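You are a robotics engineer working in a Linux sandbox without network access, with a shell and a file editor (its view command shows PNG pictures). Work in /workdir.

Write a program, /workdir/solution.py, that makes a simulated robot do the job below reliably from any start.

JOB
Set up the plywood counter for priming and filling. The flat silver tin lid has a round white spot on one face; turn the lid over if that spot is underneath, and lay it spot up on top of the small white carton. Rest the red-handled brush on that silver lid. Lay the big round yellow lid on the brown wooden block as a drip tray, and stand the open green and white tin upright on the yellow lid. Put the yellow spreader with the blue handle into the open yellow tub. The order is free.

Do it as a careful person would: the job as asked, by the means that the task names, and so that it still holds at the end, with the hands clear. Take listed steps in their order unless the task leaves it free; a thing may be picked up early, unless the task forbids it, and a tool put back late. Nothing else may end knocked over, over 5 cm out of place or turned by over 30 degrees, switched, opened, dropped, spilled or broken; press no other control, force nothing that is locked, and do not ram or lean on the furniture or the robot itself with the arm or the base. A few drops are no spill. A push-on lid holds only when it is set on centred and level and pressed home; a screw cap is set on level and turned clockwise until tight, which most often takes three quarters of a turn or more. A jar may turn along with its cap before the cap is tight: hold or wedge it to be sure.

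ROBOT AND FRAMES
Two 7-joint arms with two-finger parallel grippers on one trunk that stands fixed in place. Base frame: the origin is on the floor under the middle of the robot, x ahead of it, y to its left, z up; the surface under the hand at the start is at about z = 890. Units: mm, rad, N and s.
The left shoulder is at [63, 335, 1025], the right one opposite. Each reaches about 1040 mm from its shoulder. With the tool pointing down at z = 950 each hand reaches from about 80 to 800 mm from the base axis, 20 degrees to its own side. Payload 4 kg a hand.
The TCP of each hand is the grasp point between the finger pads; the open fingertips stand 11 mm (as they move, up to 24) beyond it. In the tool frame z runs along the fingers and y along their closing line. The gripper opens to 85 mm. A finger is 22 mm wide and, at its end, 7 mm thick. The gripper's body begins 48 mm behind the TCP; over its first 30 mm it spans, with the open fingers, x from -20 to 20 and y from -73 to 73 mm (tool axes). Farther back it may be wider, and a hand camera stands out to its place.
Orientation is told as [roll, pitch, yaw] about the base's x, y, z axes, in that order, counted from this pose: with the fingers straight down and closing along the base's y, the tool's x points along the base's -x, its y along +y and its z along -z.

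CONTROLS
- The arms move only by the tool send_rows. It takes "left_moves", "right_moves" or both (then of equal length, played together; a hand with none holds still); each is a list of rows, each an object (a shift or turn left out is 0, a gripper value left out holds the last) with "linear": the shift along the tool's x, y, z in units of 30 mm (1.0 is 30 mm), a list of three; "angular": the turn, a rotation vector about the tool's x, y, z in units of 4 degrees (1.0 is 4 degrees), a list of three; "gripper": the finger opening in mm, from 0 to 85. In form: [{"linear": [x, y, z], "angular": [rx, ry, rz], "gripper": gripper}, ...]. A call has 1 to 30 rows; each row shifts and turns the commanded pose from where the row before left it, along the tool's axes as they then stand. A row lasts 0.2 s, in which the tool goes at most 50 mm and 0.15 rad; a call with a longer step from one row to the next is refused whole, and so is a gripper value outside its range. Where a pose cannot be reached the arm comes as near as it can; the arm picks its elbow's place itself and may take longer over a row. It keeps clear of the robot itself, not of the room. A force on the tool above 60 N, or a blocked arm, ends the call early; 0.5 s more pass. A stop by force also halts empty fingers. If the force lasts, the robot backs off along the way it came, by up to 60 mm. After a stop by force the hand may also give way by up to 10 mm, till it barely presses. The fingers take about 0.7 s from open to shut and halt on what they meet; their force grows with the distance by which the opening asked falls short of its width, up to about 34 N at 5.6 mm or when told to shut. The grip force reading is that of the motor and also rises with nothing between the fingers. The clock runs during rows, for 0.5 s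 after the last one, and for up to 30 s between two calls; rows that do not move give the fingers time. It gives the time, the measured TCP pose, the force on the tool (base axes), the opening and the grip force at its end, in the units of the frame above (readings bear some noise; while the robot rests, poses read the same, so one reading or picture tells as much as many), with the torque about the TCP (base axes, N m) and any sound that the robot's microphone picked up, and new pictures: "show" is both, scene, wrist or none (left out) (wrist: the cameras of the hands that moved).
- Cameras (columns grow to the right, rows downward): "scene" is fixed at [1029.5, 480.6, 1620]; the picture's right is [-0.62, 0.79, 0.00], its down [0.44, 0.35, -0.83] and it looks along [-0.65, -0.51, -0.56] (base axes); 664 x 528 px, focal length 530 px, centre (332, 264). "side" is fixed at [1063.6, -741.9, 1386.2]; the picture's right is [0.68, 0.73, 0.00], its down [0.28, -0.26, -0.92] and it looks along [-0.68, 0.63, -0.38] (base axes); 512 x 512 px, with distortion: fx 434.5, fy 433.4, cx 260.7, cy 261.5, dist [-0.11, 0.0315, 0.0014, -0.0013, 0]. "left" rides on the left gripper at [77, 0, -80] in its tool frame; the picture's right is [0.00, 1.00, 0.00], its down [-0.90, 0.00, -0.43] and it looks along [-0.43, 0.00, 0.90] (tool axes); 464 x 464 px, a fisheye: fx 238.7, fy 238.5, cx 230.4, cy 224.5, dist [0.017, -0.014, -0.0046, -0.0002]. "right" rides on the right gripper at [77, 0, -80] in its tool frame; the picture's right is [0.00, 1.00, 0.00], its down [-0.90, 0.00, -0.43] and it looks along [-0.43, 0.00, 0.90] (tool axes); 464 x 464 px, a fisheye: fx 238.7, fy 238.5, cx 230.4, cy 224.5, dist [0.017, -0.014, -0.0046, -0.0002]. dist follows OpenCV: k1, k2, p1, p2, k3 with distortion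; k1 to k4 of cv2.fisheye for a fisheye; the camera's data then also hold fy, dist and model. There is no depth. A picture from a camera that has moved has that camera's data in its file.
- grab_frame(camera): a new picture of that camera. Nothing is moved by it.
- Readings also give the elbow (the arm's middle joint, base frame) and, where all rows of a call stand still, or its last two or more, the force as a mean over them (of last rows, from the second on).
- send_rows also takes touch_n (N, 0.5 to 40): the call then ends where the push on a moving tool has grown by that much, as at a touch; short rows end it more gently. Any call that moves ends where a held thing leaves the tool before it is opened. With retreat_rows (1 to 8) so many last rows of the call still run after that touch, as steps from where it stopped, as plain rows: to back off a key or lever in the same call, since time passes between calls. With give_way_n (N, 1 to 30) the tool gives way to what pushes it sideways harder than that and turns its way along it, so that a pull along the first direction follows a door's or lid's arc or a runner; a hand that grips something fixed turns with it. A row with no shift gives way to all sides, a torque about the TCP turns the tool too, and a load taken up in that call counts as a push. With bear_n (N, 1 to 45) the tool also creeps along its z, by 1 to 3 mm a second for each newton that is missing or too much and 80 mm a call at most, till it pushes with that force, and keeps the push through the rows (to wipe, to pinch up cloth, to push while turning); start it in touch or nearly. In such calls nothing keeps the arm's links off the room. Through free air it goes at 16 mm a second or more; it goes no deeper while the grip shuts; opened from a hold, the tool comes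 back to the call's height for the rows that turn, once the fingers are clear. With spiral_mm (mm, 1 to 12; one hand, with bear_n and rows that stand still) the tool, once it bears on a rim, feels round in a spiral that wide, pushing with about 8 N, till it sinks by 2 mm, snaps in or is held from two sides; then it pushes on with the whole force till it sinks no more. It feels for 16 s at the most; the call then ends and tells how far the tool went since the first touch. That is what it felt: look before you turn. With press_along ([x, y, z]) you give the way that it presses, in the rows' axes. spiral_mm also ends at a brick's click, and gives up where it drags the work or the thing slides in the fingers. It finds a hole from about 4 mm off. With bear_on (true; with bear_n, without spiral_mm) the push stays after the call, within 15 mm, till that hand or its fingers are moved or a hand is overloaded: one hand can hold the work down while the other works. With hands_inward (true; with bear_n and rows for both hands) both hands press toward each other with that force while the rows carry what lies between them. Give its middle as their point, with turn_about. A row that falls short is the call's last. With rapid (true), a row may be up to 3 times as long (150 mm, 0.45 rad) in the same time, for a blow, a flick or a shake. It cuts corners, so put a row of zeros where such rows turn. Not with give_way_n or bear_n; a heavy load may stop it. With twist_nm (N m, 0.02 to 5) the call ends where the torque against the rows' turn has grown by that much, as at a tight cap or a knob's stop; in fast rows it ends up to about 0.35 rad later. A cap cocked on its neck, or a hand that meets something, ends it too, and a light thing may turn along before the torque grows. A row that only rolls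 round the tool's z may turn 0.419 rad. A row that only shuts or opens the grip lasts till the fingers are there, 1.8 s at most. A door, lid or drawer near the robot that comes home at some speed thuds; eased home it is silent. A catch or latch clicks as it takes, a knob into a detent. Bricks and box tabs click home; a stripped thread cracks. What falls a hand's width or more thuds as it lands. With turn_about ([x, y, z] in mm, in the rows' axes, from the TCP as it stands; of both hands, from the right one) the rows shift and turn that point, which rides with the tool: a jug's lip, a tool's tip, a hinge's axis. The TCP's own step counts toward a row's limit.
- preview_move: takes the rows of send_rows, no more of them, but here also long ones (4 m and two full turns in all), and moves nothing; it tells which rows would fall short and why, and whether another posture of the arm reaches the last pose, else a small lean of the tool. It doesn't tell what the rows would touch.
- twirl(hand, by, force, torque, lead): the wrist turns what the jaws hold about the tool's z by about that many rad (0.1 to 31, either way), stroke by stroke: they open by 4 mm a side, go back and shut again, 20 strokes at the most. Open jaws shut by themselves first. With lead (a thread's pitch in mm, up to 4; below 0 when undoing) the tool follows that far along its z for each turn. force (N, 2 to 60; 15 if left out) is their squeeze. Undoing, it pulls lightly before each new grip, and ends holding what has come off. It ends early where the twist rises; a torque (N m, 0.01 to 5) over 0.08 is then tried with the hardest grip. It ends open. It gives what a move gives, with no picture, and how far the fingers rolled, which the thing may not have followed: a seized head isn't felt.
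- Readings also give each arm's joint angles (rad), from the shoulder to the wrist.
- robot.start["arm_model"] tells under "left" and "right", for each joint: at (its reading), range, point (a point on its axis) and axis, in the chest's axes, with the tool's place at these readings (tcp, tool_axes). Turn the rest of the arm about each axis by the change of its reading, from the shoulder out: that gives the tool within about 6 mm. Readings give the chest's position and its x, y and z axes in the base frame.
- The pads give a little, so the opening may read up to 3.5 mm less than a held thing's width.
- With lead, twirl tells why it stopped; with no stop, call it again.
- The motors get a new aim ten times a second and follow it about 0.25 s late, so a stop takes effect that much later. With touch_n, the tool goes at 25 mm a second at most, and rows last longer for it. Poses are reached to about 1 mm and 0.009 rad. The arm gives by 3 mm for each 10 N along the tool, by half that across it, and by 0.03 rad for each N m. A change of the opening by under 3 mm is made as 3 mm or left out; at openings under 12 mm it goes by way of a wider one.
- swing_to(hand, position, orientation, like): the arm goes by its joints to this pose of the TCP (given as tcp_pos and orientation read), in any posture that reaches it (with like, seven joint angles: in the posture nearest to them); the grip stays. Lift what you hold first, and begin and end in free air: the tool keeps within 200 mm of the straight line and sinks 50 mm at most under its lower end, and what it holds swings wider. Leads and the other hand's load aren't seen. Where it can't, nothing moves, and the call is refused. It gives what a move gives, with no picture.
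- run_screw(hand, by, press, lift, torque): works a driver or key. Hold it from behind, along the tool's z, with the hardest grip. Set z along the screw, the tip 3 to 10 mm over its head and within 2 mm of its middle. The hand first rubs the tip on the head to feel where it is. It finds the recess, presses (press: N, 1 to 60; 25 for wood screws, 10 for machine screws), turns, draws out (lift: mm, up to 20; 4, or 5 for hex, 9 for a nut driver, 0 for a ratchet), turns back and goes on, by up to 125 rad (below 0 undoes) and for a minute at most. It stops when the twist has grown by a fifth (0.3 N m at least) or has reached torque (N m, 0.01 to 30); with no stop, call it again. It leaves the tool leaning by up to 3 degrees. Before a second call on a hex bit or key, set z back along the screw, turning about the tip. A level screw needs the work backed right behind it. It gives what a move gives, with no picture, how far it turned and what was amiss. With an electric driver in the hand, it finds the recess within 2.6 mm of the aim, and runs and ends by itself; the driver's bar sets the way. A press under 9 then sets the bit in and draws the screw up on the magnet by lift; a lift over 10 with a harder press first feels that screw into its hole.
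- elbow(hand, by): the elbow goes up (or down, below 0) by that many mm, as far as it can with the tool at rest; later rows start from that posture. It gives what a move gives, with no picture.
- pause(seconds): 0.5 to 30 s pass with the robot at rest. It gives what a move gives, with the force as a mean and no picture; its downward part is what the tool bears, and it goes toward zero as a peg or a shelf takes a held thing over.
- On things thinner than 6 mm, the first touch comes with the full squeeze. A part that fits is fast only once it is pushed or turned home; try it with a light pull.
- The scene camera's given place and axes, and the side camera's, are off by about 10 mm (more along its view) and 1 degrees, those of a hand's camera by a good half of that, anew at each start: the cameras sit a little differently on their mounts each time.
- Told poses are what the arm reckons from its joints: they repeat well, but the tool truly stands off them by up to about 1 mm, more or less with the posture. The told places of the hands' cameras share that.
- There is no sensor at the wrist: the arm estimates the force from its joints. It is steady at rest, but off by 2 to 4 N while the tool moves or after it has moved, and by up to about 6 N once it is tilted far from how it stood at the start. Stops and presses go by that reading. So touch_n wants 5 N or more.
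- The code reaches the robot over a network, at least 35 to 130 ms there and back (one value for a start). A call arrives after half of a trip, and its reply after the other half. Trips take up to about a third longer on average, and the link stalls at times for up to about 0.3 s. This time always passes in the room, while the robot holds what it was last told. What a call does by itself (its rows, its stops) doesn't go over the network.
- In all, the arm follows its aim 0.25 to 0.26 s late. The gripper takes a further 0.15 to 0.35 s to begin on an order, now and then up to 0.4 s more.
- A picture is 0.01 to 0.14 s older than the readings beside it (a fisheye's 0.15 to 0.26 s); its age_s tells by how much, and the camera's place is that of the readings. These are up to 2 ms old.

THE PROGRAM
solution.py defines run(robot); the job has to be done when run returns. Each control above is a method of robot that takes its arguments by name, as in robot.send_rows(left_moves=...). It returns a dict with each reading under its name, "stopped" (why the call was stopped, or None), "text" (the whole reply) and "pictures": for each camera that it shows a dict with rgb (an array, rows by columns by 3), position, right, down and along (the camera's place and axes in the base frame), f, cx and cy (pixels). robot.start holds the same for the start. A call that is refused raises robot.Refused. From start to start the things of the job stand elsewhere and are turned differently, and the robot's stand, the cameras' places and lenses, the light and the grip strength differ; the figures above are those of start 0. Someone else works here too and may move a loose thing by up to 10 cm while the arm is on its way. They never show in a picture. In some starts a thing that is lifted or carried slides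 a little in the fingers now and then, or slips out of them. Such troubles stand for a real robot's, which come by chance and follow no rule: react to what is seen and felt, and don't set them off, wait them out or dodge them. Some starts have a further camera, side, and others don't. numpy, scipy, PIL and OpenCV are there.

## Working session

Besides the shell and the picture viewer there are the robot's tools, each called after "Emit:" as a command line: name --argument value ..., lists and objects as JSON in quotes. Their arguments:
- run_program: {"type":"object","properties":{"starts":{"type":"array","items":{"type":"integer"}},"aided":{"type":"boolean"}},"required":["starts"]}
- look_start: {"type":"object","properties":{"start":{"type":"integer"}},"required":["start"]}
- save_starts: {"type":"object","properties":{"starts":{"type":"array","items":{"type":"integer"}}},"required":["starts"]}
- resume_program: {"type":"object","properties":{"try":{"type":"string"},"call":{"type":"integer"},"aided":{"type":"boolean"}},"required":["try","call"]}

Start 0 reads:
t: 0.0
left_tcp_pos: [355.2, 123.5, 1258.4]
left_orientation: [0.0, 0.001, -0.002]
left_contact_force: [0.0, 0.0, 0.0]
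left_moment: [0.0, 0.0, 0.0]
left_width: 85.2
left_finger_force: 0.0
left_joint angles: [0.517, 0.182, -0.126, 0.967, 0.024, 1.997, 2.513]
left_elbow: [127.9, 297.9, 1439.0]
right_tcp_pos: [337.4, -165.9, 1259.8]
right_orientation: [0.002, -0.002, 0.003]
right_contact_force: [0.0, 0.0, 0.0]
right_moment: [0.0, 0.0, 0.0]
right_width: 85.2
right_finger_force: 0.1
right_joint angles: [0.473, 0.08, -0.066, 1.08, 0.005, 1.977, 2.609]
right_elbow: [92.0, -319.1, 1444.2]
chest position: [-0.0, -0.1, 1024.7]
chest axes: [[1.0, -0.0002, 0.0], [0.0002, 1.0, 0.0], [0.0, 0.0, 1.0]]
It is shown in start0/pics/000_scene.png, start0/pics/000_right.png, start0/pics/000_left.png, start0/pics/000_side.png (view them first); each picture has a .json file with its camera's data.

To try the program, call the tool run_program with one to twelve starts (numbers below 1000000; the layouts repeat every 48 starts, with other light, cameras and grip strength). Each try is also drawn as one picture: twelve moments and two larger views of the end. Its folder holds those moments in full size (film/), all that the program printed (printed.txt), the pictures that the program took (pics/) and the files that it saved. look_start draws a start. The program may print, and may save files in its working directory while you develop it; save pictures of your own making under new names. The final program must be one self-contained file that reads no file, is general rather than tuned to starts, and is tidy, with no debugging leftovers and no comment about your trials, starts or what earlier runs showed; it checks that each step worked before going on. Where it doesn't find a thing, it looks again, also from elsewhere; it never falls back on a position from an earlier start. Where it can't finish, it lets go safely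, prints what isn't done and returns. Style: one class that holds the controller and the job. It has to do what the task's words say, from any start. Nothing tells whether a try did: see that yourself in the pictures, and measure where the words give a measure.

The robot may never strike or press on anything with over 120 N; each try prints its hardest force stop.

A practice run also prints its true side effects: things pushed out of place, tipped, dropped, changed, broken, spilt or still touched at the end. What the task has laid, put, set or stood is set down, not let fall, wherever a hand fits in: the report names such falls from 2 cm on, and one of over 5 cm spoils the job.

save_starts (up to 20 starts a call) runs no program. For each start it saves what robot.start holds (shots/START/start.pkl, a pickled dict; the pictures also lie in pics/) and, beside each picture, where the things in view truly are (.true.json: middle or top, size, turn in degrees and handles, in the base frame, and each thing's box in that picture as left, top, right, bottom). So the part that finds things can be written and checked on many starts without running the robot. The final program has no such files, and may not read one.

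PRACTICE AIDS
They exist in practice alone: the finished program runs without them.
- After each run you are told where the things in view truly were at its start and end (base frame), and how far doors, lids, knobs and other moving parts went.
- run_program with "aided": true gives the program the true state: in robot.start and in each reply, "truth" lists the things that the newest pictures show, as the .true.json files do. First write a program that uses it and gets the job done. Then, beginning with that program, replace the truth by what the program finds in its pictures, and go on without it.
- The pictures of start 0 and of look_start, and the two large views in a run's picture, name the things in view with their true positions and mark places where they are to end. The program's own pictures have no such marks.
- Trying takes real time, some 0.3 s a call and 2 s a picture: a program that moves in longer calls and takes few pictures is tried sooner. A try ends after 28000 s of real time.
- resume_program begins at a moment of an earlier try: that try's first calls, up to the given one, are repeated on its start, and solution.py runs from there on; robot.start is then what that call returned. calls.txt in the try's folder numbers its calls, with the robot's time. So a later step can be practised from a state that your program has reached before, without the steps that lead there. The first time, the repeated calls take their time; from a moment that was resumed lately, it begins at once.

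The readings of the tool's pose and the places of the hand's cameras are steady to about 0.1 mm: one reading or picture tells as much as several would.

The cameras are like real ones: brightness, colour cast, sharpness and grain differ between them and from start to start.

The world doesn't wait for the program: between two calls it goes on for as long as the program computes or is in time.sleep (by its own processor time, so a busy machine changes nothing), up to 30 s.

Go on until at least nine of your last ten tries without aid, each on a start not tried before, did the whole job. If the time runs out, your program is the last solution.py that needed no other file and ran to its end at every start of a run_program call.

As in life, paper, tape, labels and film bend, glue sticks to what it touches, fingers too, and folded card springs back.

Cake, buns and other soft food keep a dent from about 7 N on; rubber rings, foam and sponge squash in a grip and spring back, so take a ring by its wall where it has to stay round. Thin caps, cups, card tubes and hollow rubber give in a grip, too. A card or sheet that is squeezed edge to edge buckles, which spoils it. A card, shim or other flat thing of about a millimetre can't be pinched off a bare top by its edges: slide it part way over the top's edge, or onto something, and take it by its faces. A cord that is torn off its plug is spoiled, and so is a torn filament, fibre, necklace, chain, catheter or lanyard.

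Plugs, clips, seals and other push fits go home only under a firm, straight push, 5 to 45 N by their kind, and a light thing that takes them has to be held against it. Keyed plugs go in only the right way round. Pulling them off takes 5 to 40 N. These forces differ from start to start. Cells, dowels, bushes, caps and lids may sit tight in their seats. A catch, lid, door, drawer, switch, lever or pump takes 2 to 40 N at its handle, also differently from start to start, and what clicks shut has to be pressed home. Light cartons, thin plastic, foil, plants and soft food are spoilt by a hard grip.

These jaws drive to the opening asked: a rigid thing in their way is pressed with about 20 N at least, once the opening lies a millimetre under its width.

```bash
cd /workdir; ls -laR . | head -50; cat start0/pics/*.json; nproc; free -g; python3 -c "import numpy, scipy, cv2, PIL, sys; print(sys.version, numpy.__version__, scipy.__version__, cv2.__version__, PIL.__version__)"; pip list 2>/dev/null
```

```text
.:
total 16
drwxr-xr-x  4 agent agent 4096 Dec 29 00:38 .
drwxr-xr-x 22 root  root  4096 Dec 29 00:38 ..
drwxr-xr-x  2 agent agent 4096 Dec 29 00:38 pics
drwxr-xr-x  3 agent agent 4096 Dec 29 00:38 start0

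./pics:
total 8
drwxr-xr-x 2 agent agent 4096 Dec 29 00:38 .
drwxr-xr-x 4 agent agent 4096 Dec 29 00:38 ..

./start0:
total 12
drwxr-xr-x 3 agent agent 4096 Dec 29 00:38 .
drwxr-xr-x 4 agent agent 4096 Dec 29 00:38 ..
drwxr-xr-x 2 agent agent 4096 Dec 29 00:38 pics

./start0/pics:
total 1512
drwxr-xr-x 2 agent agent   4096 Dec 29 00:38 .
drwxr-xr-x 3 agent agent   4096 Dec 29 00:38 ..
-rw-r--r-- 1 agent agent    269 Jan  1  1970 000_left.json
-rw-r--r-- 1 agent agent 294618 Jan  1  1970 000_left.png
-rw-r--r-- 1 agent agent    270 Jan  1  1970 000_right.json
-rw-r--r-- 1 agent agent 275697 Jan  1  1970 000_right.png
-rw-r--r-- 1 agent agent    196 Jan  1  1970 000_scene.json
-rw-r--r-- 1 agent agent 566135 Jan  1  1970 000_scene.png
-rw-r--r-- 1 agent agent    273 Jan  1  1970 000_side.json
-rw-r--r-- 1 agent agent 376848 Jan  1  1970 000_side.png
{"position": [278.2, 123.8, 1339.8], "right": [0.0008, 1.0, 0.0009], "down": [0.9039, -0.0011, 0.4277], "along": [0.4277, 0.0004, -0.9039], "f": 238.7, "cx": 230.4, "cy": 224.5, "fy": 238.5, "dist": [0.017, -0.014, -0.0046, -0.0002], "model": "fisheye", "age_s": 0.208}{"position": [260.3, -165.8, 1339.8], "right": [-0.0038, 1.0, 0.0017], "down": [0.9023, 0.0027, 0.4312], "along": [0.4312, 0.0032, -0.9023], "f": 238.7, "cx": 230.4, "cy": 224.5, "fy": 238.5, "dist": [0.017, -0.014, -0.0046, -0.0002], "model": "fisheye", "age_s": 0.176}{"position": [1029.5, 480.6, 1620.0], "right": [-0.6156, 0.788, 0.0], "down": [0.4444, 0.3472, -0.8258], "along": [-0.6508, -0.5084, -0.5639], "f": 530.3, "cx": 332.0, "cy": 264.0, "age_s": 0.048}{"position": [1063.6, -741.9, 1386.2], "right": [0.6812, 0.7321, 0.0], "down": [0.2804, -0.2609, -0.9237], "along": [-0.6762, 0.6293, -0.383], "f": 434.5, "cx": 260.7, "cy": 261.5, "fy": 433.4, "dist": [-0.11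, 0.0315, 0.0014, -0.0013, 0], "model": "radial", "age_s": 0.078}2
               total        used        free      shared  buff/cache   available
Mem:               3           0           3           0           0           3
Swap:              0           0           0
3.13.15 (main, Aug  5 2026, 12:25:43) [GCC 15.3.0] 2.3.5 1.16.1 4.12.0 12.3.0
```

View /workdir/start0/pics/000_scene.png

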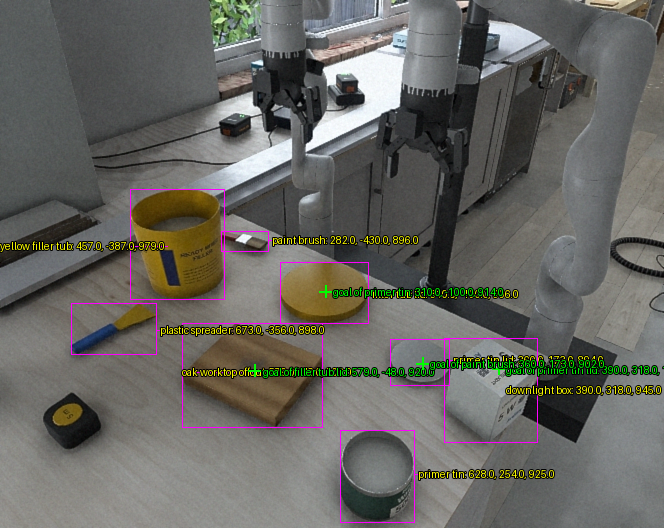

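View /workdir/start0/pics/000_right.png

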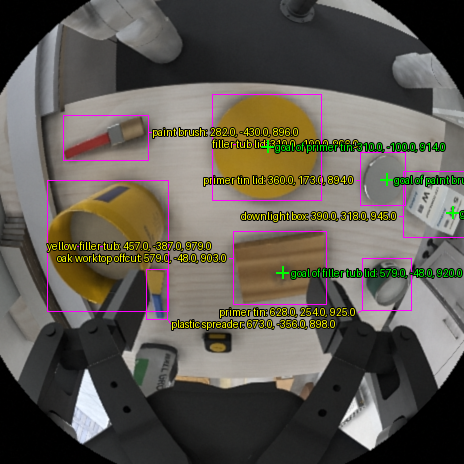

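View /workdir/start0/pics/000_left.png

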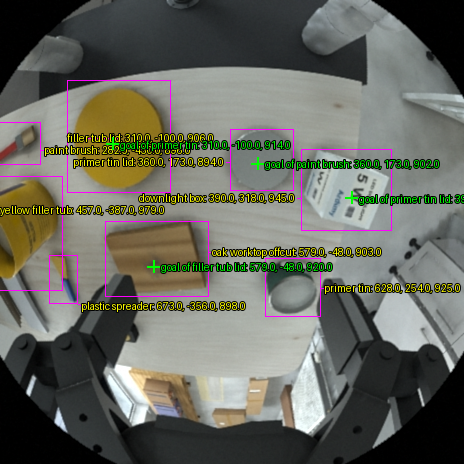

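View /workdir/start0/pics/000_side.png

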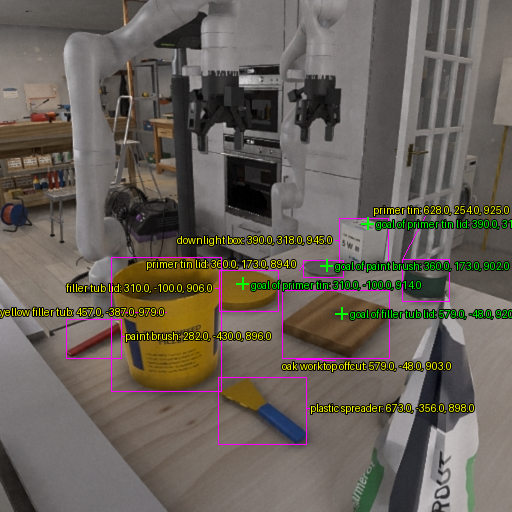

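Emit:
save_starts --starts '[0,1,2,3,4,5,6,7,8,9,10,11,12,13,14,15,16,17,18,19]'

```text
shots/0: start.pkl, pics/000_scene.true.json, pics/000_right.true.json, pics/000_left.true.json, pics/000_side.true.json
shots/1: start.pkl, pics/000_scene.true.json, pics/000_right.true.json, pics/000_left.true.json, pics/000_side.true.json
shots/2: start.pkl, pics/000_scene.true.json, pics/000_right.true.json, pics/000_left.true.json, pics/000_side.true.json
shots/3: start.pkl, pics/000_scene.true.json, pics/000_right.true.json, pics/000_left.true.json, pics/000_side.true.json
shots/4: start.pkl, pics/000_scene.true.json, pics/000_right.true.json, pics/000_left.true.json, pics/000_side.true.json
shots/5: start.pkl, pics/000_scene.true.json, pics/000_right.true.json, pics/000_left.true.json, pics/000_side.true.json
shots/6: start.pkl, pics/000_scene.true.json, pics/000_right.true.json, pics/000_left.true.json, pics/000_side.true.json
shots/7: start.pkl, pics/000_scene.true.json, pics/000_right.true.json, pics/000_left.true.json, pics/000_side.true.json
shots/8: start.pkl, pics/000_scene.true.json, pics/000_right.true.json, pics/000_left.true.json, pics/000_side.true.json
shots/9: start.pkl, pics/000_scene.true.json, pics/000_right.true.json, pics/000_left.true.json, pics/000_side.true.json
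shots/10: start.pkl, pics/000_scene.true.json, pics/000_right.true.json, pics/000_left.true.json, pics/000_side.true.json
shots/11: start.pkl, pics/000_scene.true.json, pics/000_right.true.json, pics/000_left.true.json, pics/000_side.true.json
shots/12: start.pkl, pics/000_scene.true.json, pics/000_right.true.json, pics/000_left.true.json, pics/000_side.true.json
shots/13: start.pkl, pics/000_scene.true.json, pics/000_right.true.json, pics/000_left.true.json, pics/000_side.true.json
shots/14: start.pkl, pics/000_scene.true.json, pics/000_right.true.json, pics/000_left.true.json, pics/000_side.true.json
shots/15: start.pkl, pics/000_scene.true.json, pics/000_right.true.json, pics/000_left.true.json, pics/000_side.true.json
shots/16: start.pkl, pics/000_scene.true.json, pics/000_right.true.json, pics/000_left.true.json, pics/000_side.true.json
shots/17: start.pkl, pics/000_scene.true.json, pics/000_right.true.json, pics/000_left.true.json, pics/000_side.true.json
start 18: the simulator could not run this start; take another
shots/19: start.pkl, pics/000_scene.true.json, pics/000_right.true.json, pics/000_left.true.json, pics/000_side.true.json
```

```bash
cd /workdir; ls -la shots/0 shots/0/pics; cat shots/0/pics/000_scene.true.json; echo; python3 -c "
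import pickle
d=pickle.load(open('shots/0/start.pkl','rb'))
for k,v in d.items():
    if k=='pictures':
        for c,p in v.items():
            print(c,{a:(b.shape if hasattr(b,'shape') and a=='rgb' else b) for a,b in p.items()})
    else: print(k,repr(v))
"
```

```text
shots/0:
total 3076
drwxr-xr-x  3 agent agent    4096 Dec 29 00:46 .
drwxr-xr-x 21 agent agent    4096 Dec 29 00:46 ..
drwxr-xr-x  2 agent agent    4096 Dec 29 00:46 pics
-rw-r--r--  1 agent agent 3135315 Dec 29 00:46 start.pkl

shots/0/pics:
total 1512
drwxr-xr-x 2 agent agent   4096 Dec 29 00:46 .
drwxr-xr-x 3 agent agent   4096 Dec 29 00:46 ..
-rw-r--r-- 1 agent agent    269 Jan  1  1970 000_left.json
-rw-r--r-- 1 agent agent 280862 Jan  1  1970 000_left.png
-rw-r--r-- 1 agent agent   1426 Jan  1  1970 000_left.true.json
-rw-r--r-- 1 agent agent    270 Jan  1  1970 000_right.json
-rw-r--r-- 1 agent agent 263745 Jan  1  1970 000_right.png
-rw-r--r-- 1 agent agent   1430 Jan  1  1970 000_right.true.json
-rw-r--r-- 1 agent agent    196 Jan  1  1970 000_scene.json
-rw-r--r-- 1 agent agent 582501 Jan  1  1970 000_scene.png
-rw-r--r-- 1 agent agent   1432 Jan  1  1970 000_scene.true.json
-rw-r--r-- 1 agent agent    273 Jan  1  1970 000_side.json
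-rw-r--r-- 1 agent agent 368666 Jan  1  1970 000_side.png
-rw-r--r-- 1 agent agent   1432 Jan  1  1970 000_side.true.json
{"time_s": 0.0, "things": [{"name": "primer tin lid", "centre": [360.0, 173.0, 894.0], "size": [112.0, 112.0, 9.0], "yaw": -12.0, "tilt": 180, "foot_top_z": [890.0, 899.0], "box": [390, 339, 449, 385]}, {"name": "downlight box", "centre": [390.0, 318.0, 945.0], "size": [95.0, 95.0, 110.0], "yaw": -12.0, "tilt": 0, "foot_top_z": [890.0, 1000.0], "box": [444, 338, 537, 442]}, {"name": "filler tub lid", "centre": [310.0, -100.0, 906.0], "size": [194.0, 194.0, 9.0], "yaw": -90.0, "tilt": 0, "foot_top_z": [902.0, 911.0], "box": [280, 262, 368, 323]}, {"name": "oak worktop offcut", "centre": [579.0, -48.0, 903.0], "size": [200.0, 160.0, 27.0], "yaw": 100.0, "tilt": 0, "foot_top_z": [890.0, 917.0], "box": [182, 323, 322, 427]}, {"name": "primer tin", "centre": [628.0, 254.0, 925.0], "size": [104.0, 104.0, 70.0], "yaw": -137.0, "tilt": 0, "foot_top_z": [890.0, 960.0], "box": [340, 430, 414, 522]}, {"name": "plastic spreader", "centre": [673.0, -356.0, 898.0], "size": [165.0, 64.0, 16.0], "yaw": 177.0, "tilt": 0, "foot_top_z": [890.0, 906.0], "box": [71, 303, 156, 354]}, {"name": "yellow filler tub", "centre": [457.0, -387.0, 979.0], "size": [186.0, 181.0, 178.0], "yaw": -75.0, "tilt": 0, "foot_top_z": [890.0, 1068.0], "box": [130, 189, 224, 299]}, {"name": "paint brush", "centre": [282.0, -430.0, 896.0], "size": [205.0, 38.0, 14.0], "yaw": 101.0, "tilt": 1, "foot_top_z": [887.0, 906.0], "box": [221, 231, 268, 251]}]}
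stopped None
text 't: 0.0\nleft_tcp_pos: [355.2, 123.5, 1258.4]\nleft_orientation: [0.0, 0.001, -0.002]\nleft_contact_force: [0.0, 0.0, 0.0]\nleft_moment: [0.0, 0.0, 0.0]\nleft_width: 85.2\nleft_finger_force: 0.0\nleft_joint angles: [0.517, 0.182, -0.126, 0.967, 0.024, 1.997, 2.513]\nleft_elbow: [127.9, 297.9, 1439.0]\nright_tcp_pos: [337.4, -165.9, 1259.8]\nright_orientation: [0.002, -0.002, 0.003]\nright_contact_force: [0.0, 0.0, 0.0]\nright_moment: [0.0, 0.0, 0.0]\nright_width: 85.2\nright_finger_force: 0.1\nright_joint angles: [0.473, 0.08, -0.066, 1.08, 0.005, 1.977, 2.609]\nright_elbow: [92.0, -319.1, 1444.2]\nchest position: [-0.0, -0.1, 1024.7]\nchest axes: [[1.0, -0.0002, 0.0], [0.0002, 1.0, 0.0], [0.0, 0.0, 1.0]]'
t 0.0
left_tcp_pos [355.2, 123.5, 1258.4]
left_orientation [0.0, 0.001, -0.002]
left_contact_force [0.0, 0.0, 0.0]
left_moment [0.0, 0.0, 0.0]
left_width 85.2
left_finger_force 0.0
left_joint angles [0.517, 0.182, -0.126, 0.967, 0.024, 1.997, 2.513]
left_elbow [127.9, 297.9, 1439.0]
right_tcp_pos [337.4, -165.9, 1259.8]
right_orientation [0.002, -0.002, 0.003]
right_contact_force [0.0, 0.0, 0.0]
right_moment [0.0, 0.0, 0.0]
right_width 85.2
right_finger_force 0.1
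right_joint angles [0.473, 0.08, -0.066, 1.08, 0.005, 1.977, 2.609]
right_elbow [92.0, -319.1, 1444.2]
chest position [-0.0, -0.1, 1024.7]
chest axes [[1.0, -0.0002, 0.0], [0.0002, 1.0, 0.0], [0.0, 0.0, 1.0]]
scene {'position': array([1029.5,  480.6, 1620. ]), 'right': array([-0.6156,  0.788 ,  0.    ]), 'down': array([ 0.4444,  0.3472, -0.8258]), 'along': array([-0.6508, -0.5084, -0.5639]), 'f': 530.3, 'cx': 332.0, 'cy': 264.0, 'age_s': 0.048, 'rgb': (528, 664, 3)}
right {'position': array([ 260.3, -165.8, 1339.8]), 'right': array([-0.0038,  1.    ,  0.0017]), 'down': array([0.9023, 0.0027, 0.4312]), 'along': array([ 0.4312,  0.0032, -0.9023]), 'f': 238.7, 'cx': 230.4, 'cy': 224.5, 'fy': 238.5, 'dist': array([ 0.017 , -0.014 , -0.0046, -0.0002]), 'model': 'fisheye', 'age_s': 0.176, 'rgb': (464, 464, 3)}
left {'position': array([ 278.2,  123.8, 1339.8]), 'right': array([8.e-04, 1.e+00, 9.e-04]), 'down': array([ 0.9039, -0.0011,  0.4277]), 'along': array([ 4.277e-01,  4.000e-04, -9.039e-01]), 'f': 238.7, 'cx': 230.4, 'cy': 224.5, 'fy': 238.5, 'dist': array([ 0.017 , -0.014 , -0.0046, -0.0002]), 'model': 'fisheye', 'age_s': 0.208, 'rgb': (464, 464, 3)}
side {'position': array([1063.6, -741.9, 1386.2]), 'right': array([0.6812, 0.7321, 0.    ]), 'down': array([ 0.2804, -0.2609, -0.9237]), 'along': array([-0.6762,  0.6293, -0.383 ]), 'f': 434.5, 'cx': 260.7, 'cy': 261.5, 'fy': 433.4, 'dist': array([-0.11  ,  0.0315,  0.0014, -0.0013,  0.    ]), 'model': 'radial', 'age_s': 0.078, 'rgb': (512, 512, 3)}
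arm_model {'left': {'at': [0.51627, 0.18186, -0.12549, 0.96691, 0.02374, 1.99631, 2.51275], 'range': [[-3.05433, 3.05433], [-2.19911, 2.19911], [-3.05433, 3.05433], [0.03491, 2.53073], [-3.05433, 3.05433], [-2.04204, 2.04204], [-3.05433, 3.05433]], 'point': [[60.0, 330.0, -128.4], [62.7, 334.7, 0.0], [98.9, 321.4, 206.9], [128.2, 297.5, 414.0], [278.0, 180.5, 499.7], [355.9, 123.5, 543.3], [355.4, 123.5, 375.8]], 'axis': [[0.0, 0.0, -1.0], [0.4937, 0.8696, 0.0], [0.1573, -0.0893, 0.9835], [0.5969, 0.802, -0.0226], [0.7369, -0.5369, 0.4108], [0.5892, 0.808, -0.001], [-0.0023, 0.0005, -1.0]], 'slides': [False, False, False, False, False, False, False], 'tcp': [355.1, 123.5, 233.8], 'tool_axes': [[-1.0, 0.0012, 0.0023], [0.0012, 1.0, 0.0005], [-0.0023, 0.0005, -1.0]]}, 'right': {'at': [0.47264, 0.08116, -0.0665, 1.08071, 0.00506, 1.97816, 2.60839], 'range': [[-3.05433, 3.05433], [-2.19911, 2.19911], [-3.05433, 3.05433], [0.03491, 2.53073], [-3.05433, 3.05433], [-2.04204, 2.04204], [-3.05433, 3.05433]], 'point': [[60.0, -330.0, -128.4], [62.4, -334.8, 0.0], [80.5, -332.7, 209.7], [92.4, -319.5, 419.4], [253.5, -216.2, 502.4], [337.0, -166.4, 544.5], [337.1, -166.0, 377.1]], 'axis': [[0.0, 0.0, 1.0], [-0.4552, 0.8904, 0.0], [-0.0722, -0.0369, -0.9967], [-0.5132, 0.8583, 0.0054], [-0.7885, -0.469, -0.3978], [-0.5115, 0.8593, 0.0008], [-0.0012, -0.0016, 1.0]], 'slides': [False, False, False, False, False, False, False], 'tcp': [337.3, -165.8, 235.0], 'tool_axes': [[-1.0, -0.0037, -0.0012], [-0.0037, 1.0, 0.0016], [0.0012, 0.0016, -1.0]]}}
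```

Emit:
save_starts --starts '[20,21,22,23,24,25,26,27,28,29,30,31,32,33,34,35]'

```text
shots/20: start.pkl, pics/000_scene.true.json, pics/000_right.true.json, pics/000_left.true.json, pics/000_side.true.json
start 21: the simulator could not run this start; take another
shots/22: start.pkl, pics/000_scene.true.json, pics/000_right.true.json, pics/000_left.true.json, pics/000_side.true.json
shots/23: start.pkl, pics/000_scene.true.json, pics/000_right.true.json, pics/000_left.true.json, pics/000_side.true.json
shots/24: start.pkl, pics/000_scene.true.json, pics/000_right.true.json, pics/000_left.true.json, pics/000_side.true.json
start 25: the simulator could not run this start; take another
shots/26: start.pkl, pics/000_scene.true.json, pics/000_right.true.json, pics/000_left.true.json, pics/000_side.true.json
shots/27: start.pkl, pics/000_scene.true.json, pics/000_right.true.json, pics/000_left.true.json, pics/000_side.true.json
start 28: the simulator could not run this start; take another
shots/29: start.pkl, pics/000_scene.true.json, pics/000_right.true.json, pics/000_left.true.json, pics/000_side.true.json
shots/30: start.pkl, pics/000_scene.true.json, pics/000_right.true.json, pics/000_left.true.json, pics/000_side.true.json
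shots/31: start.pkl, pics/000_scene.true.json, pics/000_right.true.json, pics/000_left.true.json, pics/000_side.true.json
shots/32: start.pkl, pics/000_scene.true.json, pics/000_right.true.json, pics/000_left.true.json, pics/000_side.true.json
shots/33: start.pkl, pics/000_scene.true.json, pics/000_right.true.json, pics/000_left.true.json, pics/000_side.true.json
shots/34: start.pkl, pics/000_scene.true.json, pics/000_right.true.json, pics/000_left.true.json, pics/000_side.true.json
start 35: the simulator could not run this start; take another
```

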